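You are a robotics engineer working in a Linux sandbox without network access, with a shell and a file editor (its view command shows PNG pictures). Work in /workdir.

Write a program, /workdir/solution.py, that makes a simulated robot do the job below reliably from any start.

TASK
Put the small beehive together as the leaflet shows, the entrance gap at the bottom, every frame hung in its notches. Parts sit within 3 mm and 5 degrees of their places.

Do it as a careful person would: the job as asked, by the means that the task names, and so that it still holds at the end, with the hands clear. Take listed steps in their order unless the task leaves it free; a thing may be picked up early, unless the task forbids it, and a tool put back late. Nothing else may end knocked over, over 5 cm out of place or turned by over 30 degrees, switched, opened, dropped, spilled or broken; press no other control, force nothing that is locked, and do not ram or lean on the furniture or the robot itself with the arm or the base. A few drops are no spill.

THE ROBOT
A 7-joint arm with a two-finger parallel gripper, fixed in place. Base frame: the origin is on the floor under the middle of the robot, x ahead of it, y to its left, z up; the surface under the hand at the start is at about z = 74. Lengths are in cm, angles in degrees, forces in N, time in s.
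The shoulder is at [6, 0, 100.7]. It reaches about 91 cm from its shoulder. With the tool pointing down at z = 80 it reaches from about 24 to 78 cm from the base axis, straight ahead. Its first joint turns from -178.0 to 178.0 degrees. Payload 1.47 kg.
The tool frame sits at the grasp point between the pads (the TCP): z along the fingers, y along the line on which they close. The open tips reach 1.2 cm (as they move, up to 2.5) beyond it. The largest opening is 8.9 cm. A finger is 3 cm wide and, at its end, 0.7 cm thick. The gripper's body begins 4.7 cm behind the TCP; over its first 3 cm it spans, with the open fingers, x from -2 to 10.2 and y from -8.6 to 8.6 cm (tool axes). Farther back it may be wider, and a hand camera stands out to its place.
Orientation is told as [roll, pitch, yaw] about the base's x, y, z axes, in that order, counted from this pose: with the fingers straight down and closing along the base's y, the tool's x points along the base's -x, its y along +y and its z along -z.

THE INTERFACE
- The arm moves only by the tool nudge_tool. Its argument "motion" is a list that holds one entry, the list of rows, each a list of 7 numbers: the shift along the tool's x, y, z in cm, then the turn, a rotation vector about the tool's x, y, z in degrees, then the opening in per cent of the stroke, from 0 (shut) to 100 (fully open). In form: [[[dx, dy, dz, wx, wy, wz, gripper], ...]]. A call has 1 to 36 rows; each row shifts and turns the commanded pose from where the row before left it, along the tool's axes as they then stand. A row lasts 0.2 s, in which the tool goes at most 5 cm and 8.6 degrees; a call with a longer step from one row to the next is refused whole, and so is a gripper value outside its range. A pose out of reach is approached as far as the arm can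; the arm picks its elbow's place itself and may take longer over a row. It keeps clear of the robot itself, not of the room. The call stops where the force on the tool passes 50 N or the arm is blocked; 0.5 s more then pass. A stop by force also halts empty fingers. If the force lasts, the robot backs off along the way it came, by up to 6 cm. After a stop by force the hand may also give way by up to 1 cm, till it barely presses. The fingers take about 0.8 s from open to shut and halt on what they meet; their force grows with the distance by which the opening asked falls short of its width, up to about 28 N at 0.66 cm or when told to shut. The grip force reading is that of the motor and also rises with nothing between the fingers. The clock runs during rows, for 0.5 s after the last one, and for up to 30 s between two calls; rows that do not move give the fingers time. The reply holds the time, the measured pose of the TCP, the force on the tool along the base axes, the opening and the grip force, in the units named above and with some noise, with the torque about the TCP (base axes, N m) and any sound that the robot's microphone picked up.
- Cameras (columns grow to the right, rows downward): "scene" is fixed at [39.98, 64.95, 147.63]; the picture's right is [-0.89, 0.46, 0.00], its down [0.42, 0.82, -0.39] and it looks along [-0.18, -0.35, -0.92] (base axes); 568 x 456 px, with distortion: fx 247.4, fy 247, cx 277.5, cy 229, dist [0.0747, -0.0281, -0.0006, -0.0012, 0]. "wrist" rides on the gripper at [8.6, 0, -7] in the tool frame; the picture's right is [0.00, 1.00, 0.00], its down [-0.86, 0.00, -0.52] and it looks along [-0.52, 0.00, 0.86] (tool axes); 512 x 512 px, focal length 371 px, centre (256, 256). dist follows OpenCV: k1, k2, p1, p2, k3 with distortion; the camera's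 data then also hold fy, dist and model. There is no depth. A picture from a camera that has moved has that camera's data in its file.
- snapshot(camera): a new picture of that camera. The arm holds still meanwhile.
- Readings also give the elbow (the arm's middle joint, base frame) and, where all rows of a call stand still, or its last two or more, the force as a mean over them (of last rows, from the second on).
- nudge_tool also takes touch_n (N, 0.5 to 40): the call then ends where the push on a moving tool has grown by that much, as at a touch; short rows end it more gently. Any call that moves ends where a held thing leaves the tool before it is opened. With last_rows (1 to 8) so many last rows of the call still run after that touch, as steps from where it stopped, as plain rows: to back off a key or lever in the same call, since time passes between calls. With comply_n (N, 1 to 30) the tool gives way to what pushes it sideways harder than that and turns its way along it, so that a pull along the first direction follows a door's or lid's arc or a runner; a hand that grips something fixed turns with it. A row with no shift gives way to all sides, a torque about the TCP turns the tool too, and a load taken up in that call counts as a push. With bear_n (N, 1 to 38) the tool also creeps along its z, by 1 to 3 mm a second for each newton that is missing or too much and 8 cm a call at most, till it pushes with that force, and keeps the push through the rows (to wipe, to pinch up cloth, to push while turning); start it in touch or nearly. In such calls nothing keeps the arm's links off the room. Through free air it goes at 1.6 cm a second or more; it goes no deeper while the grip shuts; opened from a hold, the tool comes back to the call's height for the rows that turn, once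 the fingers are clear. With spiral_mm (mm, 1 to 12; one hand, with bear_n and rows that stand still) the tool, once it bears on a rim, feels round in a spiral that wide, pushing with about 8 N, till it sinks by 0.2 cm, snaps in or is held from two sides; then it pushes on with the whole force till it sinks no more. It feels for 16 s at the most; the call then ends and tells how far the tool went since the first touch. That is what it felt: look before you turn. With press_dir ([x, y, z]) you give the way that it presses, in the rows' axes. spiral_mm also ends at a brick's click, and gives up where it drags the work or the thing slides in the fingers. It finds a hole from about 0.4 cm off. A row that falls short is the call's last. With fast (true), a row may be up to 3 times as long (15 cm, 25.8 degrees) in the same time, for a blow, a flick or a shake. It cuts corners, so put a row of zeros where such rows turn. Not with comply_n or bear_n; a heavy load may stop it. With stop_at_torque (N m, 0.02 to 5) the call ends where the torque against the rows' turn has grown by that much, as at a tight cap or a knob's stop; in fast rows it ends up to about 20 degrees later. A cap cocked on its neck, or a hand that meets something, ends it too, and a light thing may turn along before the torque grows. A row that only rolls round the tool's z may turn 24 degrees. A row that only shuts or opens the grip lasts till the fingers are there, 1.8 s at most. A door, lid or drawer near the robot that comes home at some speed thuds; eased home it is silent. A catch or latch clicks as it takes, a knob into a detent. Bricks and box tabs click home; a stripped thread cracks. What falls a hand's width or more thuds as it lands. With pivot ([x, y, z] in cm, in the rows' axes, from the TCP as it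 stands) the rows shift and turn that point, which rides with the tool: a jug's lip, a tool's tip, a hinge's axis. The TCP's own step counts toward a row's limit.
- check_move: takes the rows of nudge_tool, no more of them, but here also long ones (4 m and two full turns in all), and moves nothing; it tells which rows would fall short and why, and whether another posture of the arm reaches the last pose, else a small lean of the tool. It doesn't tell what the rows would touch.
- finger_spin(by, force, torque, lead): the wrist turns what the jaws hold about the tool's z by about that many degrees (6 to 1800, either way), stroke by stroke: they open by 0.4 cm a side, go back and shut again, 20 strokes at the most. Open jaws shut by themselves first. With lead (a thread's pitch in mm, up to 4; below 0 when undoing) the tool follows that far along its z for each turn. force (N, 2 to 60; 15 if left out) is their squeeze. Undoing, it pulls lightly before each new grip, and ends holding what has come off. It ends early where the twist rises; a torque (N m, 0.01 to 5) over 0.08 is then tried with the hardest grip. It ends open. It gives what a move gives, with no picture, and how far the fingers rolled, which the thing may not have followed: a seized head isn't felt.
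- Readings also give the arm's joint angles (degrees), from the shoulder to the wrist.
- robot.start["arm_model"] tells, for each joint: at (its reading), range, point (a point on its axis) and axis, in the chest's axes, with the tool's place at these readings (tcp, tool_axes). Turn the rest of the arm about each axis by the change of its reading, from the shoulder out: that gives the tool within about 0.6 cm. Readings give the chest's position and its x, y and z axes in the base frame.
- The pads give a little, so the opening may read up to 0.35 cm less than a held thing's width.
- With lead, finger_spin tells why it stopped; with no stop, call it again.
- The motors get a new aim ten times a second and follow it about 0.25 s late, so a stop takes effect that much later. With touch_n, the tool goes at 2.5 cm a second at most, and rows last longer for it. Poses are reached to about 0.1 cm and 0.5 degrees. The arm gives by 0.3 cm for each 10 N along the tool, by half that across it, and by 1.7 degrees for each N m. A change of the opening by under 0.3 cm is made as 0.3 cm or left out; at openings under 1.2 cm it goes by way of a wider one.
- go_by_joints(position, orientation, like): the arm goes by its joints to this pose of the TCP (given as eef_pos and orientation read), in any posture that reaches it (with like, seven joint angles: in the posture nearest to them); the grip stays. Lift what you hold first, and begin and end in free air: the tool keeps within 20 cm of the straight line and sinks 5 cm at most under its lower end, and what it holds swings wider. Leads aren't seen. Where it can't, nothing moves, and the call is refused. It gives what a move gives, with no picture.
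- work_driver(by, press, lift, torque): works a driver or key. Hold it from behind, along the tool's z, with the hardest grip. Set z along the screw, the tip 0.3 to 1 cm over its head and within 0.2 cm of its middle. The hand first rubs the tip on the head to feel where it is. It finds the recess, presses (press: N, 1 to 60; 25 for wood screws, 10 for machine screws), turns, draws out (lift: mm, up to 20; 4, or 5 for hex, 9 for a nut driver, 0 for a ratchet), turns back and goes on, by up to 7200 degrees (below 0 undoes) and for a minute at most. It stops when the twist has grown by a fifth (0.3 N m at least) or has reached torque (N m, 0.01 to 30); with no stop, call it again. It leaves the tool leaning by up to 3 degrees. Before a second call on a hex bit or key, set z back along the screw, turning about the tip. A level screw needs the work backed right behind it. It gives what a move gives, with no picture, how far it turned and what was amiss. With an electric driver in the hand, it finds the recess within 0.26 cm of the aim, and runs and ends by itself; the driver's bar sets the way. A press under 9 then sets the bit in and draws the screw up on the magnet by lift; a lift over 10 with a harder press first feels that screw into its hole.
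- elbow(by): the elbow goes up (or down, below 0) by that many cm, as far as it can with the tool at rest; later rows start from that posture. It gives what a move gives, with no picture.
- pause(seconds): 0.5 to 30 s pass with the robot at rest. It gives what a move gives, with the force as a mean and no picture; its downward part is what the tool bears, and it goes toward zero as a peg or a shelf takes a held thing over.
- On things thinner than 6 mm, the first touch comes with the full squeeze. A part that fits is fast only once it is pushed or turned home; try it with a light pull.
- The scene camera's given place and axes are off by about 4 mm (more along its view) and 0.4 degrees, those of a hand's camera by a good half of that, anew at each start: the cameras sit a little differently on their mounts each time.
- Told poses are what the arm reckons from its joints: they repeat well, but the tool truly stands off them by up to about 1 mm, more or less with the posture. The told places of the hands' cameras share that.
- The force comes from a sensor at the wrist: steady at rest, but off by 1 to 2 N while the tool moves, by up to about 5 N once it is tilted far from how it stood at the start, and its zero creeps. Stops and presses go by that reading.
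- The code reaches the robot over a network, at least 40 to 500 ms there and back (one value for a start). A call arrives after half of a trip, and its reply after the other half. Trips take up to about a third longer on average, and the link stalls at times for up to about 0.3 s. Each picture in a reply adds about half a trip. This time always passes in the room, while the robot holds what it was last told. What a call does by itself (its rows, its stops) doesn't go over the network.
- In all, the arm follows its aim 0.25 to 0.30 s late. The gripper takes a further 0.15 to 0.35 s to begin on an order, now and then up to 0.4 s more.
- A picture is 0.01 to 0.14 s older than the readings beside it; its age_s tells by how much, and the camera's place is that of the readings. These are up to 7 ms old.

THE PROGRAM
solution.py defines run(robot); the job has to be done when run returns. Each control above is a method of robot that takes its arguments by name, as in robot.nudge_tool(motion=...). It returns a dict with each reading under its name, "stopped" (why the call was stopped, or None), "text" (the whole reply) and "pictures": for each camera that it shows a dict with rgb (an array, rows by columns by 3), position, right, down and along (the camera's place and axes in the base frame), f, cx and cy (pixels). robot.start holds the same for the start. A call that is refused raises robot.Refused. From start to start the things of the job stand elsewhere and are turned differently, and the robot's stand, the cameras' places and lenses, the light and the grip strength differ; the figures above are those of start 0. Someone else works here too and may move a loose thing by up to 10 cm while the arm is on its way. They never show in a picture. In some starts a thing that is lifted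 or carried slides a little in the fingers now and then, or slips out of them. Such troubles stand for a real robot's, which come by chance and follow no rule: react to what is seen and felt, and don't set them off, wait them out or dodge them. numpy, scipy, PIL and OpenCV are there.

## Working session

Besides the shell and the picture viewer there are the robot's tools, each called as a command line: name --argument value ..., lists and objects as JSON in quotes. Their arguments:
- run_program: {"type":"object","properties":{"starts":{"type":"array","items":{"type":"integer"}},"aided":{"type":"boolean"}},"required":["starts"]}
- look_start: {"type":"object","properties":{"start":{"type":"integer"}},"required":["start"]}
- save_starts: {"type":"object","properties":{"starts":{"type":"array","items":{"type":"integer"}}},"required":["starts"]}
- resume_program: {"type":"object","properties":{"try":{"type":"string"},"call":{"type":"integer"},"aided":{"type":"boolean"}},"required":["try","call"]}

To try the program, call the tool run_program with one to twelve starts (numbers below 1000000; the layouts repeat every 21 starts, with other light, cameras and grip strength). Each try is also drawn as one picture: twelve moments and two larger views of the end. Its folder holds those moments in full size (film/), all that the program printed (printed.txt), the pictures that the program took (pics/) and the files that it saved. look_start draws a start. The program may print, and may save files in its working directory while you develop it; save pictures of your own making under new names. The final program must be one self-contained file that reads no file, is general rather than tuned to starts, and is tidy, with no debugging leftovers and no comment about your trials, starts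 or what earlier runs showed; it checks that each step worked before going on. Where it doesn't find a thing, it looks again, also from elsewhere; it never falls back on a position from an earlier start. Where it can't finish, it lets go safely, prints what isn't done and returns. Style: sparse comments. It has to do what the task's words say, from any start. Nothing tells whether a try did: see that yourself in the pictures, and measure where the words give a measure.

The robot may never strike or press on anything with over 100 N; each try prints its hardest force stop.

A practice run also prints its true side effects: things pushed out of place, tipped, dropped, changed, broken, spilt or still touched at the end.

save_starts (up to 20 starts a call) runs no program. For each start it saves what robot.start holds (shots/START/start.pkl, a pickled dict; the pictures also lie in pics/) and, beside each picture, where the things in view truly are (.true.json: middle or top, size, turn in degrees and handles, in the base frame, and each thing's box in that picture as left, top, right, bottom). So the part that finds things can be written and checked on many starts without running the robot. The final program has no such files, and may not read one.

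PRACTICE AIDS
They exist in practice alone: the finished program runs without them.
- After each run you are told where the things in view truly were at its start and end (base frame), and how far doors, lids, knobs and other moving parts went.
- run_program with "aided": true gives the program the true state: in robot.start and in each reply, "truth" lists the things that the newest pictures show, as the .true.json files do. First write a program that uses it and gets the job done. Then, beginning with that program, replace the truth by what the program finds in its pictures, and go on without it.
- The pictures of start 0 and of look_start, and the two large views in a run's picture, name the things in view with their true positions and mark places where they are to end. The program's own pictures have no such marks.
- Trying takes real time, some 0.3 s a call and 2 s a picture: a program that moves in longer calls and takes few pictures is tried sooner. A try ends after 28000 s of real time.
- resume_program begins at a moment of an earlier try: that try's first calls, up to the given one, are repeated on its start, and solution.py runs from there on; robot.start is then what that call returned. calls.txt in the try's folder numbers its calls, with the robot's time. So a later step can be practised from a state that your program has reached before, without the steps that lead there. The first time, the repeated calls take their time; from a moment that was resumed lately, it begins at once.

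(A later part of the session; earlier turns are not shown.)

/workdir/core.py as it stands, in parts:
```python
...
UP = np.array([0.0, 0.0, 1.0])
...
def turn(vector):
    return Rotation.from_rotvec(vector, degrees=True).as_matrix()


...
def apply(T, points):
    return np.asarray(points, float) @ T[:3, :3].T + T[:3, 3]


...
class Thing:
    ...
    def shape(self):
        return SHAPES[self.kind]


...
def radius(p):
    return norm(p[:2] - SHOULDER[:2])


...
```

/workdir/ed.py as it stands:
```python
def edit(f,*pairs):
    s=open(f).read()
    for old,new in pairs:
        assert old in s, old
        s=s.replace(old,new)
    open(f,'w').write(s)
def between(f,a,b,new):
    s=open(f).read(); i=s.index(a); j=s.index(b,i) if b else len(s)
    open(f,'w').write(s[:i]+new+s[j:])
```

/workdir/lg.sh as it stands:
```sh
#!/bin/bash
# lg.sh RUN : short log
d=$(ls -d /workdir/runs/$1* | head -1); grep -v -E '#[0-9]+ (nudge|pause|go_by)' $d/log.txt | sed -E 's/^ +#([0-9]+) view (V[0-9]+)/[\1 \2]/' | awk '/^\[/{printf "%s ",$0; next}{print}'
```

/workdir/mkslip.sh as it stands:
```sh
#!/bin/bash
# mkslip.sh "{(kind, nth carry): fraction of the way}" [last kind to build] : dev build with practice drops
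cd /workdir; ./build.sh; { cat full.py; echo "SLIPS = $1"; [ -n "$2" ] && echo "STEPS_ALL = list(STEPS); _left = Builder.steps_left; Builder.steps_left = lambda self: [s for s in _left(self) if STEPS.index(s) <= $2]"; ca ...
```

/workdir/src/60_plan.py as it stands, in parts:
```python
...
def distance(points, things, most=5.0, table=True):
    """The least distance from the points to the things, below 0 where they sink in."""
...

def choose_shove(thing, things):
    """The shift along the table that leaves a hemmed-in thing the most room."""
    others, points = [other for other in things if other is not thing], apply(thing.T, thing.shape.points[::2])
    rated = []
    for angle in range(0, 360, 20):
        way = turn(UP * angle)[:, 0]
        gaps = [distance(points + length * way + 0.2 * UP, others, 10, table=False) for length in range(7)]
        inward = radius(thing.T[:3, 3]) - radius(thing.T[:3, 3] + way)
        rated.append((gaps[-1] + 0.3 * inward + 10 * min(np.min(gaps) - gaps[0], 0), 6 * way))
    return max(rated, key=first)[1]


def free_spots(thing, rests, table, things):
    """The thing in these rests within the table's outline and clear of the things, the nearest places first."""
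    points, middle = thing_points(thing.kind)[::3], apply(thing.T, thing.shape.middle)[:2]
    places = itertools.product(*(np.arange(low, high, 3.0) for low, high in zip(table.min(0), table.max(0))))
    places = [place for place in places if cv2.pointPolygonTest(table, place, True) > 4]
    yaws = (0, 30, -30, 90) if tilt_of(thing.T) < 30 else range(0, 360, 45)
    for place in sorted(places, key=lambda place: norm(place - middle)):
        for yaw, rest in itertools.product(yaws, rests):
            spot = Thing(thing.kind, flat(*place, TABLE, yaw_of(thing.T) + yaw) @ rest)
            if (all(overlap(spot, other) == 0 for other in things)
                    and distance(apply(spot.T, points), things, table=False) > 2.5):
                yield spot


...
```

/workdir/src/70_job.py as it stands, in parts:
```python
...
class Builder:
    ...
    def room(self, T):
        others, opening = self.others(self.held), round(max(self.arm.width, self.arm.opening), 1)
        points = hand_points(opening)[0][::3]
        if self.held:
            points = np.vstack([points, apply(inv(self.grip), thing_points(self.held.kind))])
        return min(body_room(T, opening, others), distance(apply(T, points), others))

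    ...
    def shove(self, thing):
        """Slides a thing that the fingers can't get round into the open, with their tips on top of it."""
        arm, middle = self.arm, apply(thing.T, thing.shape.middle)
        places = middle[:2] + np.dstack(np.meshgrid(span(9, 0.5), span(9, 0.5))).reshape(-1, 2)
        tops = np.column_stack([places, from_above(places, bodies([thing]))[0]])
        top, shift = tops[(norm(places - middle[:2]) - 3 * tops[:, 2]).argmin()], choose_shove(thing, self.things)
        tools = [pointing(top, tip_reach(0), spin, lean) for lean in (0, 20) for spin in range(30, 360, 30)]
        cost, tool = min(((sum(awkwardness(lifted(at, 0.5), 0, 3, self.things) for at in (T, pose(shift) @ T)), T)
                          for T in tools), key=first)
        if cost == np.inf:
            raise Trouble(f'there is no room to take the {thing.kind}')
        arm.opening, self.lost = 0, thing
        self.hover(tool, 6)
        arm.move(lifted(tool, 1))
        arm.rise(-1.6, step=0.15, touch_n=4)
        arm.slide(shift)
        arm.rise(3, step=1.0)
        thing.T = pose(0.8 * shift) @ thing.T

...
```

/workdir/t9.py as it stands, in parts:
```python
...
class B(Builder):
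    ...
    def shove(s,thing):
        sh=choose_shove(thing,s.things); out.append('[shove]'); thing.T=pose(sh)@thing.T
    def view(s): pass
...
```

```bash
cd /workdir && ./lg.sh 027 | grep -v -E "polish |fit_held" | cut -c1-190 | tail -75
```

```text
detect shallow frame 1.39 [60.44 10.53 74.6 ] 133.4
detect deep frame 1.35 [34.08 38.67 74.61] 132.0
detect deep frame 1.26 [27.27 46.23 74.61] 132.0
detect deep frame 1.22 [31.84 41.18 74.6 ] 132.0
detect deep frame 1.2 [29.55 43.71 74.61] 132.0
detect deep frame 1.14 [24.99 48.76 74.61] 132.1
detect bung 0.88 [18.48 51.2  74.  ] 0.0
[65 V013] [69 V014] [73 V015] [78 V016] [83 V017] [87 V018] [91 V019] [96 V020] [101 V021] [105 V022] [110 V023] [115 V024] [120 V025] [125 V026] [129 V027] [134 V028] [139 V029] mount [0.00
===== entrance block (0, -6.38, 1.2)
polished entrance block 11.1 0.97/0.79 [46.02 24.26 74.53] [ 0.003  0.998 -0.068]
polished entrance block 8.18 0.89/0.69 [46.07 24.32 74.62] [0. 1. 0.]
aside entrance block 0 []
TROUBLE there was no room to take the entrance block
polished entrance block 11.51 0.96/0.80 [41.06 22.37 74.61] [ 0.  1. -0.]
[244 V051] [249 V052] [254 V053] [258 V054] measure floor sup 0.99 weak 0.99 n 1558 col 0.93 [-0.0, -0.0, -0.0, -0.04, 0.15, 0.11] [52.31, 35.29, 74.0]
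===== entrance block (0, -6.38, 1.2)
aside entrance block 10 [[1.0, 0.0, 0.0]]
plan entrance block 25.7 1.05 2.7 [5.3, 2.4, 1.4, 29.6, 110.4, 110.4] [40.0, 40.0, 77.0, 286.0, -0.0, -30.0]
[262 V055] measure entrance block sup 0.98 weak 0.96 n 164 col 1.00 [-0.05, -0.0, -0.04, 0.0, 0.13, 0.01] [40.32, 21.2, 74.6]
   settle [0.6] [0.05, -0.01, -0.02] [-0.2, 0.0, 0.1]
   down 0.05 None
confirm entrance block 55 0.98/0.96 [-0.09, -0.05, 0.06, -0.09, 0.03, -0.16]
TROUBLE the way was cut short (stopped in row 26: the held thing left the tool; the commanded pose is now the measured one)
DROPPED entrance block [38.1 24.  92. ]
polished entrance block 0.0 0.07/0.07 [39.22 25.49 76.64] [-0.049 -0.085  0.995]
polished entrance block 11.41 0.96/0.88 [43.04 26.38 75.48] [-0.096  0.993  0.075]
[293 V061] [298 V062] [303 V063] [307 V064] measure floor sup 0.99 weak 1.00 n 1480 col 0.95 [-0.01, 0.0, -0.01, -0.04, 0.13, -0.0] [52.3, 35.3, 73.99]
===== entrance block (0, -6.38, 1.2)
aside entrance block 10 [[1.0, 0.0, 0.0]]
plan entrance block 20.8 1.05 2.7 [5.3, 2.4, 1.4, -87.8, 23.5, -23.5] [39.0, 40.0, 77.0, 151.0, -5.0, 35.0]
[311 V065] measure entrance block sup 1.00 weak 1.00 n 118 col 1.00 [0.01, 0.02, -0.01, 0.01, -0.1, -0.0] [43.28, 25.04, 75.4]
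   settle [1.2, 0.6] [0.02, 0.04, -0.06] [0.2, -0.1, 0.1]
   down 0.01 None
confirm entrance block 80 1.00/1.00 [0.01, -0.09, 0.02, -0.21, -0.01, 0.27]
grip entrance block 76 0.87/0.95 [-0.0, 0.03, 0.01, 0.02, 0.0, -0.05] 
   settle [1.1, 0.8] [0.04, -0.04, 0.01] [0.3, -0.1, -0.1]
aside entrance block 4 [[0.0, 0.0, 1.0]]
plan entrance block 27.1 2.0 1.2 [2.5, -0.0, 3.6, 46.6, -0.0, 173.9] [39.0, 44.0, 84.0, 54.0, -0.0, 60.0]
[335 V068] measure entrance block sup 0.73 weak 0.59 n 46 col 0.99 [0.0, 0.15, -0.02, -0.29, 0.06, 0.0] [40.83, 24.27, 81.9]
   settle [1.3, 0.7] [-0.03, -0.04, 0.01] [-0.2, -0.1, -0.2]
   down 0.08 None
confirm entrance block 47 0.74/0.62 [-0.01, -0.13, -0.01, -0.47, 0.05, 0.27]
grip entrance block 47 0.74/0.57 [-0.04, 0.02, -0.0, -0.09, -0.02, 0.08] 
   settle [0.8] [-0.0, -0.06, -0.06] [0.1, -0.2, -0.1]
plan entrance block 1.0 2.0 1.2 [0.0, 0.0, 3.2, 0.0, 0.0, 180.0] [37.0, 43.0, 77.0, 102.0, 0.0, 0.0]
[359 V071] measure entrance block sup 1.00 weak 1.00 n 114 col 1.00 [-0.02, -0.02, 0.0, -0.0, 0.0, 0.31] [40.57, 25.63, 74.0]
   settle [0.8] [0.05, -0.03, 0.02] [0.1, -0.0, -0.2]
   down -0.01 None
confirm entrance block 73 1.00/0.99 [-0.01, -0.05, 0.01, -0.0, 0.01, 0.03]
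grip entrance block 75 0.92/0.91 [0.01, -0.0, -0.0, -0.02, 0.02, 0.05] 
measure floor sup 1.00 weak 1.00 n 109 col 0.93 [0.03, 0.0, 0.03, -0.0, 0.01, -0.06] [52.32, 35.28, 74.03]
grip entrance block 75 0.97/0.97 [0.02, -0.01, -0.0, -0.03, 0.01, 0.01] 
measure floor sup 0.97 weak 0.93 n 199 col 0.94 [-0.0, 0.01, 0.02, 0.02, 0.02, 0.02] [52.33, 35.29, 74.02]
   settle [0.5] [-0.02, -0.02, 0.02] [0.2, -0.0, 0.0]
grip entrance block 50 0.98/0.98 [-0.0, -0.0, 0.0, -0.01, -0.0, -0.03] 
touch [-0.01, -0.01, -0.02, -0.26, -0.04, -0.04] [0.0, -0.9, 0.5] [0.08, 0.01, -0.03]
[384 V076] measure floor sup 0.98 weak 1.00 n 303 col 0.94 [-0.01, -0.05, 0.01, -0.04, -0.01, 0.02] [52.29, 35.26, 74.01]
measure entrance block sup 0.84 weak 0.85 n 86 col 0.97 [-0.0, -0.0, -0.0, 0.0, 0.0, 0.06] [48.15, 30.41, 75.2]
check entrance block [-0.0, -0.0, -0.0, 0.0, 0.0, 0.06] ok
===== brood box (0, 0, 2.8)
plan brood box 1.1 3.4 1.2 [-8.6, 0.0, 10.3, 0.0, 0.0, 90.0] [50.0, 67.0, 84.0, 182.0, -0.0, -0.0]
[389 V077] measure brood box sup 0.96 weak 0.94 n 564 col 0.93 [-0.05, 0.0, 0.02, -0.09, 0.01, 0.03] [42.27, 56.6, 74.02]
   settle [0.8] [0.02, -0.06, 0.02] [-0.0, 0.2, -0.2]
   down 0.02 None
confirm brood box 96 0.96/0.96 [-0.04, -0.01, -0.0, 0.02, -0.04, -0.12]
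grip brood box 126 0.89/0.80 [0.01, -0.01, 0.0, -0.63, -0.01, 0.02] 
measure floor sup 0.88 weak 1.00 n 87 col 0.70 [0.01, 0.03, -0.0, 0.01, -0.01, 0.2] [52.32, 35.27, 74.0]
grip brood box 108 0.96/0.96 [-0.02, -0.02, -0.0, -0.02, -0.02, 0.01] 
measure floor sup 0.49 weak 0.96 n 48 col 0.47 [-0.02, 0.0, -0.0, 0.0, -0.0, 0.16] [52.3, 35.29, 74.0]
   settle [0.9] [-0.04, -0.06, 0.06] [0.1, -0.0, -0.2]
grip brood box 88 0.96/0.93 [0.02, 0.03, 0.0, -0.18, 0.0, 0.05] 
touch [-0.01, -0.05, 0.03, -0.03, 0.11, -0.19] [-0.1, -0.7, -2.4] [-0.07, -0.13, 0.05]
[413 V082] measure brood box sup 0.95 weak 0.94 n 555 col 0.91 [0.02, -0.07, 0.01, -0.06, 0.01, -0.24] [52.35, 35.35, 76.81]
check brood box [0.02, -0.07, 0.01, -0.06, 0.01, -0.24] ok
cpu 104
```

View /workdir/runs/027_start21/film.png

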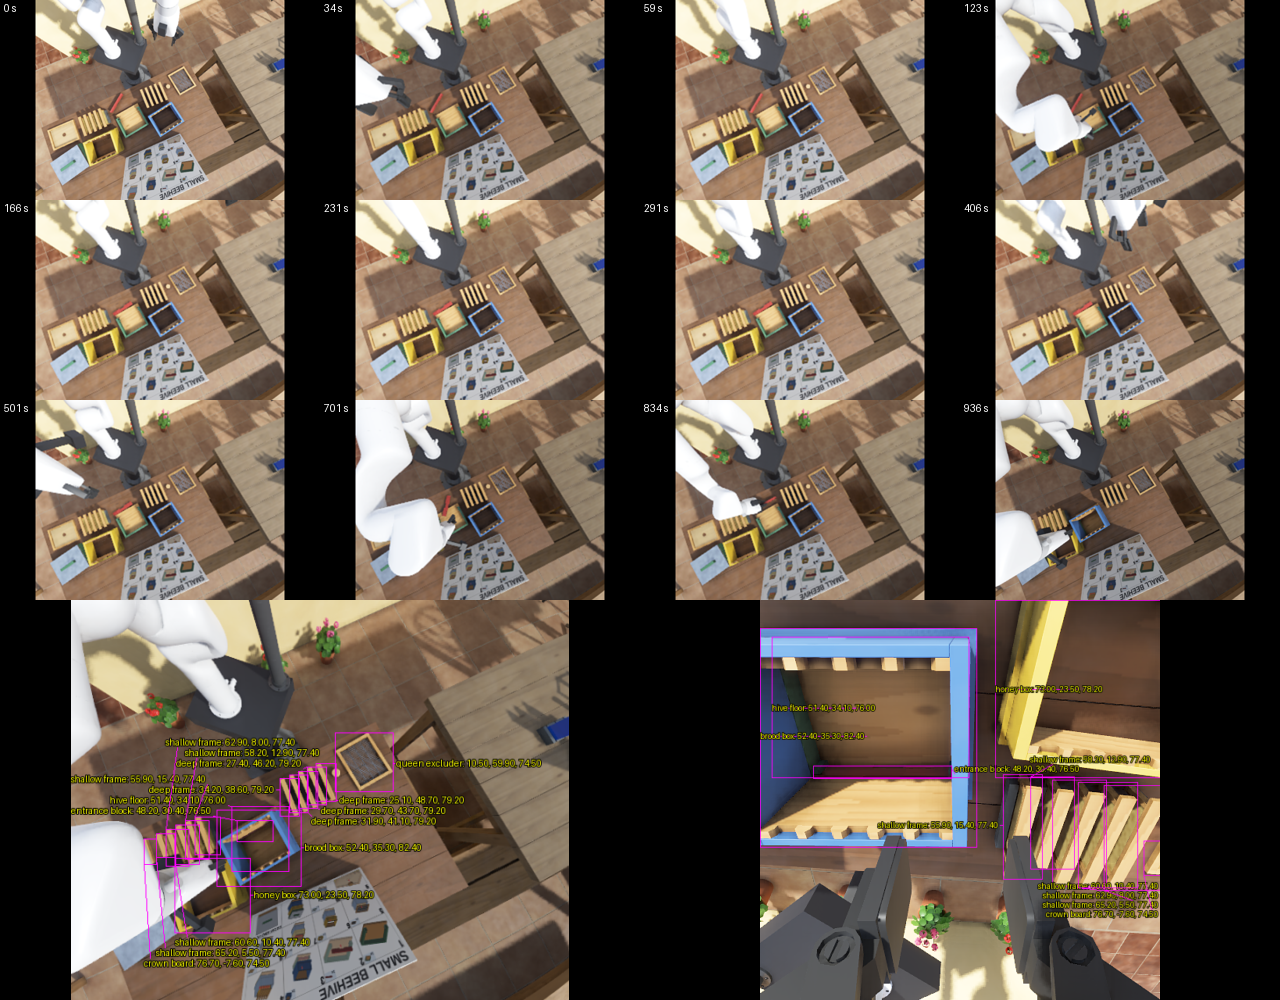

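```bash
cd /workdir && python - <<'EOF'
from ed import *
between('src/60_plan.py',"def choose_shove","def free_spots",'''def choose_shove(thing, table, things):
    """The shift within the table's outline that leaves a hemmed-in thing the most room."""
    others, points = [other for other in things if other is not thing], apply(thing.T, thing.shape.points[::2])
    middle, rated = apply(thing.T, thing.shape.middle), []
    for way, length in itertools.product((turn(UP * angle)[:, 0] for angle in range(0, 360, 20)), (3, 6)):
        gaps = [distance(points + k * way + 0.2 * UP, others, 10, table=False) for k in range(length + 1)]
        outside = min(cv2.pointPolygonTest(table, (middle + length * way)[:2], True), 0)
        nearer = radius(middle) - radius(middle + way)
        rated.append((gaps[-1] + 0.3 * nearer + 10 * (min(gaps) - gaps[0]) + 2 * outside, length * way))
    return max(rated, key=first)[1]


''')
edit('src/70_job.py',("choose_shove(thing, self.things)","choose_shove(thing, self.table, self.things)"))
edit('t9.py',("choose_shove(thing,s.things)","choose_shove(thing,s.table,s.things)"))
EOF
./mkslip.sh "{('entrance block',1):0.7,('brood box',1):0.6,('deep frame',1):0.3,('deep frame',3):0.8}" 3; ./sl.sh 027_start21 262 272 220
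```

```text
#262 view V055
measure entrance block sup 0.98 weak 0.96 n 164 col 1.00 [-0.05, -0.0, -0.04, 0.0, 0.13, 0.01] [40.32, 21.2, 74.6]
#263 3 637.2 [36.6, 25.26, 79.75] [-0.3, -30.0, -33.9] F [0.6, 0.0, -0.5] [-0.02, 0.07, -0.04] w 4.72 0.1 
#264 2 638.4 [36.59, 25.3, 78.72] [-0.2, -30.0, -33.8] F [0.5, -0.3, -0.4] [0.02, 0.07, -0.02] w 4.72 0.0 
   settle [0.6] [0.05, -0.01, -0.02] [-0.2, 0.0, 0.1]
#265 9 641.0 [36.66, 25.29, 77.1] [-0.2, -30.0, -33.9] F [0.5, -0.4, -0.3] [0.04, 0.08, -0.02] w 4.72 0.0 
   down 0.05 None
#266 1 643.1 [36.65, 25.29, 77.1] [-0.2, -30.0, -33.9] F [0.6, -0.4, -0.1] [0.05, 0.11, -0.02] w 2.67 27.6 ['mean force: [0.53, -0.38, -0.18]']
#268 view V056
confirm entrance block 55 0.98/0.96 [-0.09, -0.05, 0.06, -0.09, 0.03, -0.16]
#269 5 646.7 [36.64, 25.24, 81.6] [-0.3, -29.9, -33.8] F [0.4, -0.3, -1.0] [0.01, 0.04, -0.01] w 2.67 28.1 
#270 30 653.7 [38.08, 24.02, 91.94] [-0.3, 45.3, 179.9] F [0.6, 0.2, -0.8] [-0.03, 0.0, -0.04] w 0.0 22.3 ['stopped in row 26: the held thing left the tool; the commanded pose is now the measured one']
TROUBLE the way was cut short (stopped in row 26: the held thing left the tool; the commanded pose is now the measured one)
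DROPPED entrance block [38.1 24.  92. ]
#272 5 656.9 [38.1, 24.0, 95.97] [-0.3, 45.3, 179.9] F [0.3, 0.0, -0.6] [0.0, -0.01, -0.01] w 0.0 21.8 
```

run_program --starts '[15,16,17,19]'

```text
start 15: the program ran to its end; ended at 1026 s after 578 calls; force stops 0; side effects: none; picture: runs/028_start15/film.png
truly, at the start (base frame, cm): hive floor middle [44.4, -14.8, 76.0], turned -175.0 degrees; entrance block middle [25.3, -16.4, 75.4], turned -93.0 degrees; brood box middle [56.9, 10.1, 79.6], turned 54.0 degrees; deep frame middle [33.7, 14.4, 79.2], turned -87.0 degrees; deep frame middle [33.8, 11.0, 79.2], turned -87.0 degrees; deep frame middle [34.0, 7.6, 79.2], turned -87.0 degrees; deep frame middle [34.2, 4.2, 79.2], turned -87.0 degrees; deep frame middle [34.3, 0.8, 79.2], turned -87.0 degrees; queen excluder middle [34.6, 36.0, 74.5], turned -7.0 degrees; honey box middle [56.8, -37.6, 78.2], turned -86.0 degrees; shallow frame middle [33.5, -29.2, 77.4], turned -95.0 degrees; shallow frame middle [33.2, -32.6, 77.4], turned -95.0 degrees; shallow frame middle [32.9, -36.0, 77.4], turned -95.0 degrees; shallow frame middle [32.7, -39.4, 77.4], turned -95.0 degrees; shallow frame middle [32.4, -42.8, 77.4], turned -95.0 degrees; crown board middle [34.4, -57.9, 74.5], turned -99.0 degrees
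truly, at the end (base frame, cm): hive floor middle [44.4, -14.9, 76.0], turned -175.0 degrees; entrance block middle [44.0, -10.0, 76.5], turned 5.0 degrees; brood box middle [44.6, -16.3, 82.4], turned 5.0 degrees; deep frame middle [33.1, 16.6, 79.1], turned -87.0 degrees; deep frame middle [57.7, 15.2, 74.7], turned 142.0 degrees; deep frame middle [50.6, -15.8, 83.2], turned -175.0 degrees; deep frame middle [33.7, 6.4, 79.1], turned -87.0 degrees; deep frame middle [47.6, -16.1, 83.2], turned -175.0 degrees; queen excluder middle [34.6, 36.0, 74.5], turned -7.0 degrees; honey box middle [56.8, -37.6, 78.2], turned -86.0 degrees; shallow frame middle [42.3, 22.6, 76.8], turned -94.0 degrees; shallow frame middle [33.2, -32.6, 77.4], turned -95.0 degrees; shallow frame middle [32.9, -36.0, 77.4], turned -95.0 degrees; shallow frame middle [32.7, -39.4, 77.4], turned -95.0 degrees; shallow frame middle [32.4, -42.8, 77.4], turned -95.0 degrees; crown board middle [34.4, -57.9, 74.5], turned -99.0 degrees
The hive is put together.

start 16: the program ran to its end; ended at 371 s after 262 calls; force stops 0; side effects: none; picture: runs/028_start16/film.png
truly, at the start (base frame, cm): hive floor middle [55.1, -18.8, 76.0], turned 2.0 degrees; entrance block middle [34.4, -21.9, 75.4], turned 21.0 degrees; brood box middle [52.1, 2.8, 79.6], turned -86.0 degrees; deep frame middle [32.9, 4.5, 79.2], turned -98.0 degrees; deep frame middle [32.4, 1.1, 79.2], turned -98.0 degrees; deep frame middle [31.9, -2.2, 79.2], turned -98.0 degrees; deep frame middle [31.4, -5.6, 79.2], turned -98.0 degrees; deep frame middle [30.9, -9.0, 79.2], turned -98.0 degrees; queen excluder middle [37.9, 29.5, 74.5], turned -103.0 degrees; honey box middle [52.3, -40.1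, 78.2], turned -90.0 degrees; shallow frame middle [32.2, -33.1, 77.4], turned -89.0 degrees; shallow frame middle [32.3, -36.5, 77.4], turned -89.0 degrees; shallow frame middle [32.4, -39.9, 77.4], turned -89.0 degrees; shallow frame middle [32.4, -43.3, 77.4], turned -89.0 degrees; shallow frame middle [32.5, -46.7, 77.4], turned -89.0 degrees; crown board middle [34.5, -61.6, 74.5], turned -94.0 degrees
truly, at the end (base frame, cm): 
Stopped: there is no room to take the entrance block. Not put in place: entrance block, brood box, deep frame, deep frame

start 17: the program ran to its end; ended at 1123 s after 617 calls; force stops 0; side effects: hive deep4 does not stay where it was left; picture: runs/028_start17/film.png
truly, at the start (base frame, cm): hive floor middle [50.5, 36.8, 76.0], turned -38.0 degrees; entrance block middle [38.8, 29.7, 75.4], turned 140.0 degrees; brood box middle [39.4, 61.6, 79.6], turned -54.0 degrees; deep frame middle [20.9, 48.0, 79.2], turned -51.0 degrees; deep frame middle [23.1, 45.4, 79.2], turned -51.0 degrees; deep frame middle [25.3, 42.7, 79.2], turned -51.0 degrees; deep frame middle [27.4, 40.1, 79.2], turned -51.0 degrees; deep frame middle [29.6, 37.5, 79.2], turned -51.0 degrees; queen excluder middle [11.0, 65.0, 74.5], turned 34.0 degrees; honey box middle [74.2, 26.5, 78.2], turned -139.0 degrees; shallow frame middle [50.3, 15.0, 77.4], turned -38.0 degrees; shallow frame middle [53.0, 12.9, 77.4], turned -38.0 degrees; shallow frame middle [55.6, 10.8, 77.4], turned -38.0 degrees; shallow frame middle [58.3, 8.7, 77.4], turned -38.0 degrees; shallow frame middle [61.0, 6.6, 77.4], turned -38.0 degrees; crown board middle [72.3, -3.8, 74.5], turned -37.0 degrees
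truly, at the end (base frame, cm): hive floor middle [50.6, 36.9, 76.0], turned -37.0 degrees; entrance block middle [47.5, 32.9, 76.5], turned 143.0 degrees; brood box middle [51.5, 38.1, 82.4], turned 143.0 degrees; deep frame middle [12.6, 61.5, 79.1], turned -59.0 degrees; deep frame middle [15.2, 57.1, 80.5], turned 121.0 degrees; deep frame middle [16.1, 55.6, 79.1], turned -59.0 degrees; deep frame middle [17.8, 52.7, 79.1], turned -59.0 degrees; deep frame middle [30.1, 49.6, 74.9], turned -40.0 degrees; queen excluder middle [7.4, 70.8, 74.5], turned 31.0 degrees; honey box middle [74.2, 26.5, 78.2], turned -139.0 degrees; shallow frame middle [50.3, 15.0, 77.4], turned -38.0 degrees; shallow frame middle [53.0, 12.9, 77.4], turned -38.0 degrees; shallow frame middle [55.6, 10.8, 77.4], turned -38.0 degrees; shallow frame middle [58.3, 8.7, 77.4], turned -38.0 degrees; shallow frame middle [61.0, 6.6, 77.4], turned -38.0 degrees; crown board middle [72.3, -3.8, 74.5], turned -37.0 degrees
Stopped: the deep frame is not where it was. Not put in place: deep frame, deep frame

start 19: the program ran to its end; ended at 1256 s after 631 calls; force stops 0; side effects: none; picture: runs/028_start19/film.png
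truly, at the start (base frame, cm): hive floor middle [45.9, 34.5, 76.0], turned -57.0 degrees; entrance block middle [30.7, 26.1, 75.4], turned -37.0 degrees; brood box middle [37.9, 59.4, 79.6], turned -40.0 degrees; deep frame middle [14.1, 46.2, 79.2], turned -41.0 degrees; deep frame middle [16.7, 44.0, 79.2], turned -41.0 degrees; deep frame middle [19.2, 41.8, 79.2], turned -41.0 degrees; deep frame middle [21.8, 39.5, 79.2], turned -41.0 degrees; deep frame middle [24.3, 37.3, 79.2], turned -41.0 degrees; queen excluder middle [5.9, 58.1, 74.5], turned -41.0 degrees; honey box middle [68.9, 24.0, 78.2], turned -128.0 degrees; shallow frame middle [48.3, 16.1, 77.4], turned -49.0 degrees; shallow frame middle [50.5, 13.5, 77.4], turned -49.0 degrees; shallow frame middle [52.7, 10.9, 77.4], turned -49.0 degrees; shallow frame middle [54.9, 8.3, 77.4], turned -49.0 degrees; shallow frame middle [57.1, 5.8, 77.4], turned -49.0 degrees; crown board middle [73.0, -4.7, 74.5], turned 147.0 degrees
truly, at the end (base frame, cm): hive floor middle [45.9, 34.5, 76.0], turned -57.0 degrees; entrance block middle [41.8, 31.7, 76.5], turned 123.0 degrees; brood box middle [47.1, 35.3, 82.4], turned -57.0 degrees; deep frame middle [44.8, 58.5, 74.7], turned 147.0 degrees; deep frame middle [16.7, 44.0, 79.2], turned -41.0 degrees; deep frame middle [45.5, 37.8, 83.2], turned -57.0 degrees; deep frame middle [47.9, 36.1, 75.9], turned -146.0 degrees; deep frame middle [43.9, 40.4, 83.2], turned -57.0 degrees; queen excluder middle [5.9, 58.1, 74.5], turned -41.0 degrees; honey box middle [68.9, 24.0, 78.2], turned -128.0 degrees; shallow frame middle [33.1, 26.0, 76.8], turned 41.0 degrees; cork bung middle [19.3, 67.2, 75.0], turned 69.0 degrees; hive roof middle [87.1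, 11.4, 77.0], turned 142.0 degrees; frame holder middle [19.2, 41.8, 75.1], turned -41.0 degrees; leaflet middle [72.7, 54.4, 87.3], turned -44.0 degrees
The hive is put together.
```

```bash
cd /workdir && cat > tl.sh <<'EOF'
#!/bin/bash
# tl.sh RUNDIR : the story of the troubles
awk '/ view V/{v=$1" "$3} /^ +#/&&/stopped|heard/{sub(/F \[.*j \[[^]]*\]/,""); if($0!~/changed by as much/)print; next} /^ +(#|polish |fit_held|settle|down)/{next} /^(detect|mount)/&&!s{next} /^=====/{s=1} /^(grip|confirm|measure)/{for(i=1;i<=NF;i++){if($i=="sup"&&$(i+1)<0.6)print "["v"] "$0; else if($i~/^[0-9.]+\/[0-9.]+$/&&$i+0<0.6)print "["v"] "$0}; next} /^plan/&&$0!~/ [0-9][0-9]\.[0-9] /{next} {print "["v"] "$0}' /workdir/runs/$1/log.txt | cut -c1-${2:-170}
EOF
chmod +x tl.sh; ./tl.sh 028_start16; ./tl.sh 028_start17
```

```text
[#78 V016] ===== entrance block (0, -6.38, 1.2)
[#89 V018] PRACTICE SLIP
[#89 V018] TROUBLE the way was cut short (practice slip)
[#89 V018] DROPPED entrance block [ 50.9 -24.   87.8]
[#112 V022] polished entrance block 0.0 0.09/0.07 [ 51.04 -24.05  79.09] [-0.026  0.086  0.996]
[#112 V022] polished entrance block 7.37 0.86/0.78 [ 50.25 -29.34  75.21] [ 0.001 -0.025 -1.   ]
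[#128 V026] ===== entrance block (0, -6.38, 1.2)
[#128 V026] aside entrance block 0 []
[#128 V026] TROUBLE there is no room to take the entrance block
[#147 V030] ===== entrance block (0, -6.38, 1.2)
[#147 V030] aside entrance block 0 []
[#147 V030] TROUBLE there is no room to take the entrance block
[#166 V034] ===== entrance block (0, -6.38, 1.2)
[#166 V034] aside entrance block 0 []
[#166 V034] TROUBLE there is no room to take the entrance block
[#185 V038] ===== entrance block (0, -6.38, 1.2)
[#185 V038] aside entrance block 0 []
[#185 V038] TROUBLE there is no room to take the entrance block
[#204 V042] ===== entrance block (0, -6.38, 1.2)
[#204 V042] aside entrance block 0 []
[#204 V042] TROUBLE there is no room to take the entrance block
[#223 V046] ===== entrance block (0, -6.38, 1.2)
[#223 V046] aside entrance block 0 []
[#223 V046] TROUBLE there is no room to take the entrance block
[#241 V050] ===== entrance block (0, -6.38, 1.2)
[#241 V050] aside entrance block 0 []
[#241 V050] TROUBLE there is no room to take the entrance block
[#259 V054] ===== entrance block (0, -6.38, 1.2)
[#259 V054] aside entrance block 0 []
[#259 V054] TROUBLE there is no room to take the entrance block
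[#259 V054] cpu 37
[#78 V016] ===== entrance block (0, -6.38, 1.2)
[#88 V018] PRACTICE SLIP
[#88 V018] TROUBLE the way was cut short (practice slip)
[#88 V018] DROPPED entrance block [47.6 33.  84.8]
[#111 V022] polished entrance block 0.0 0.25/0.24 [48.12 32.53 76.58] [0.031 0.101 0.994]
[#111 V022] polished entrance block 8.47 0.92/0.62 [46.93 35.5  77.36] [ 0.199  0.98  -0.004]
[#128 V026] ===== entrance block (0, -6.38, 1.2)
[#128 V026] aside entrance block 10 [[1.0, 0.0, 0.0]]
[#128 V026] plan entrance block 20.4 1.05 2.7 [5.3, 2.4, 1.4, -87.8, 23.5, -23.5] [46.0, 55.0, 81.0, 82.0, 0.0, 19.0]
[#143 V029] aside entrance block 3 [[0.0, 0.0, 1.0]]
[#143 V029] plan entrance block 14.9 2.0 1.2 [4.5, 0.0, 3.6, 0.0, 30.0, 0.0] [42.0, 48.0, 86.0, 222.0, 0.0, -60.0]
[#143 V029] TROUBLE the way was cut short (None)
[#174 V033] ===== entrance block (0, -6.38, 1.2)
[#174 V033] aside entrance block 3 [[0.0, 0.0, 1.0]]
[#174 V033] plan entrance block 14.9 2.0 1.2 [4.5, 0.0, 3.6, 0.0, 30.0, 0.0] [42.0, 48.0, 86.0, 222.0, 0.0, -60.0]
[#218 V041] touch [-0.03, 0.03, -0.0, -0.01, 0.19, -0.11] [-0.1, 0.1, 0.5] [-0.02, 0.0, 0.0]
[#223 V042] check entrance block [-0.0, 0.01, -0.0, -0.0, 0.0, 0.02] ok
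[#223 V042] ===== brood box (0, 0, 2.8)
[#234 V044] PRACTICE SLIP
[#234 V044] TROUBLE the way was cut short (practice slip)
[#234 V044] DROPPED brood box [48.3 49.7 96.6]
[#259 V048] polished brood box 0.0 0.13/0.14 [50.92 43.48 83.69] [0.011 0.016 1.   ]
[#259 V048] polished brood box 15.4 0.95/0.92 [48.48 47.4  81.67] [-0.002  0.28   0.96 ]
[#276 V052] aside brood box 6 [[0.0, 0.0, 1.0]]
[#314 V059] ===== brood box (0, 0, 2.8)
[#337 V064] touch [0.03, -0.08, 0.02, 0.01, -0.11, -0.07] [-1.2, -1.0, -2.5] [-0.1, 0.13, 0.13]
[#342 V065] check brood box [0.04, -0.04, -0.01, 0.07, 0.04, -0.08] ok
[#342 V065] ===== deep frame (-6, 0, 4.6)
   #356 nudge 5 619.0 [36.15, 39.91, 104.94] [-0.1, 0.0, -135.4]  ['mean force: [-0.35, 0.15, 0.24]', 'heard: thud']
[#353 V067] PRACTICE SLIP
[#353 V067] TROUBLE the way was cut short (practice slip)
[#353 V067] DROPPED deep frame [ 36.2  39.9 104.9]
[#376 V071] polished deep frame 0.0 0.12/0.12 [36.03 39.88 80.49] [0.014 0.011 1.   ]
[#376 V071] polished deep frame 9.24 0.87/0.92 [36.6  42.39 75.97] [-0.975  0.107  0.197]
[#393 V075] ===== deep frame (-6, 0, 4.6)
[#397 V076] measure deep frame sup 0.24 weak 0.25 n 95 col 0.50 [-0.12, 0.01, 0.0, 0.0, -0.0, 0.35] [27.53, 40.05, 74.61]
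[#397 V076] TROUBLE the deep frame is not where it was
[#416 V080] polished deep frame 0.0 0.31/0.18 [27.46 40.04 79.64] [0.006 0.004 1.   ]
[#416 V080] polished deep frame 3.05 0.65/0.57 [23.16 45.29 78.69] [0.103 0.009 0.995]
[#416 V080] ===== deep frame (-6, 0, 4.6)
[#432 V083] TROUBLE the deep frame caught on its way down
   #437 nudge 7 765.5 [21.52, 47.78, 89.36] [0.2, 0.0, -140.1]  ['heard: thud', 'stopped in row 7: the held thing left the tool; the commanded pose is now the measured on
[#432 V083] TROUBLE the way was cut short (stopped in row 7: the held thing left the tool; the commanded pose is now the measured one)
[#432 V083] DROPPED deep frame [21.5 47.8 89.4]
[#456 V087] polished deep frame 0.0 0.18/0.12 [20.74 46.93 80.57] [-0.029 -0.068  0.997]
[#456 V087] polished deep frame 2.49 0.56/0.54 [23.45 45.33 80.29] [-0.439  0.01  -0.898]
[#474 V091] ===== deep frame (-6, 0, 4.6)
[#474 V091] aside deep frame 10 [[0.0, 1.0, 0.1]]
[#474 V091] plan deep frame 20.3 1.05 0.6999999999999993 [-2.6, 7.1, 8.8, -84.9, -35.2, 35.2] [58.0, 45.0, 80.0, 179.0, -12.0, 38.0]
[#479 V092] measure deep frame sup 0.18 weak 0.15 n 144 col 0.43 [0.0, -0.3, 0.17, 0.43, -0.05, -0.09] [40.52, 40.52, 75.06]
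[#479 V092] TROUBLE the deep frame is not where it was
[#500 V096] polished deep frame 0.0 0.17/0.12 [36.52 42.46 75.75] [-0.979  0.047  0.196]
[#500 V096] polished deep frame 3.25 0.64/0.51 [34.46 45.04 74.81] [-1.  0.  0.]
[#517 V100] ===== deep frame (-6, 0, 4.6)
[#517 V100] aside deep frame 10 [[0.0, 1.0, 0.1]]
[#517 V100] plan deep frame 21.3 2 1.0 [0.0, -0.7, -0.8, 100.8, 100.8, -41.8] [66.0, 48.0, 85.0, 163.0, -29.0, -42.0]
[#522 V101] measure deep frame sup 0.32 weak 0.31 n 102 col 0.26 [-0.02, 0.03, 0.01, 0.09, -0.0, 0.18] [24.69, 43.76, 84.43]
[#522 V101] TROUBLE the deep frame is not where it was
[#542 V105] polished deep frame 0.0 0.17/0.08 [23.44 45.4  80.16] [-0.484 -0.041 -0.874]
[#542 V105] polished deep frame 2.84 0.64/0.50 [18.54 52.38 80.46] [-0.579 -0.003 -0.816]
[#542 V105] ===== deep frame (-6, 0, 4.6)
[#542 V105] aside deep frame 10 [[-1.0, 0.0, 0.0]]
[#542 V105] plan deep frame 18.7 0.7 0.6999999999999993 [-2.9, -6.7, 8.8, -61.5, -80.2, 80.2] [59.0, 61.0, 78.0, 156.0, -0.0, -15.0]
[#546 V106] measure deep frame sup 0.36 weak 0.35 n 222 col 0.48 [-0.02, 0.62, 1.93, 3.13, 0.0, -0.01] [35.47, 42.49, 74.83]
[#546 V106] TROUBLE the deep frame is not where it was
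[#566 V110] polished deep frame 0.0 0.08/0.06 [33.88 45.21 74.95] [-1.    -0.024 -0.016]
[#566 V110] polished deep frame 4.09 0.67/0.56 [31.73 47.58 75.45] [-0.987  0.15   0.061]
[#583 V114] ===== deep frame (-6, 0, 4.6)
[#583 V114] aside deep frame 10 [[0.0, 1.0, 0.1]]
[#583 V114] plan deep frame 23.0 2 1.0 [0.0, -0.7, -0.8, 100.8, 100.8, -41.8] [74.0, 52.0, 85.0, 155.0, -39.0, -38.0]
[#588 V115] measure deep frame sup 0.17 weak 0.12 n 181 col 0.94 [-0.03, 0.11, 0.01, -0.36, -0.0, -0.51] [19.9, 50.12, 84.21]
[#588 V115] TROUBLE the deep frame is not where it was
[#609 V119] polished deep frame 0.0 0.34/0.19 [18.49 52.23 79.89] [-0.639  0.005 -0.769]
[#609 V119] polished deep frame 0.93 0.46/0.32 [16.96 52.85 79.91] [ 0.16   0.007 -0.987]
[#609 V119] ===== deep frame (-6, 0, 4.6)
[#609 V119] aside deep frame 10 [[0.0, 1.0, 0.1]]
[#609 V119] plan deep frame 22.8 0.7 0.6999999999999993 [-2.9, 7.1, 8.8, 41.8, -100.8, -100.8] [70.0, 53.0, 80.0, 307.0, 4.0, -36.0]
[#614 V120] measure deep frame sup 0.25 weak 0.27 n 182 col 0.77 [0.24, 0.96, 1.45, 3.33, -0.5, -0.2] [31.76, 44.29, 75.17]
[#614 V120] TROUBLE the deep frame is not where it was
[#614 V120] cpu 231
```

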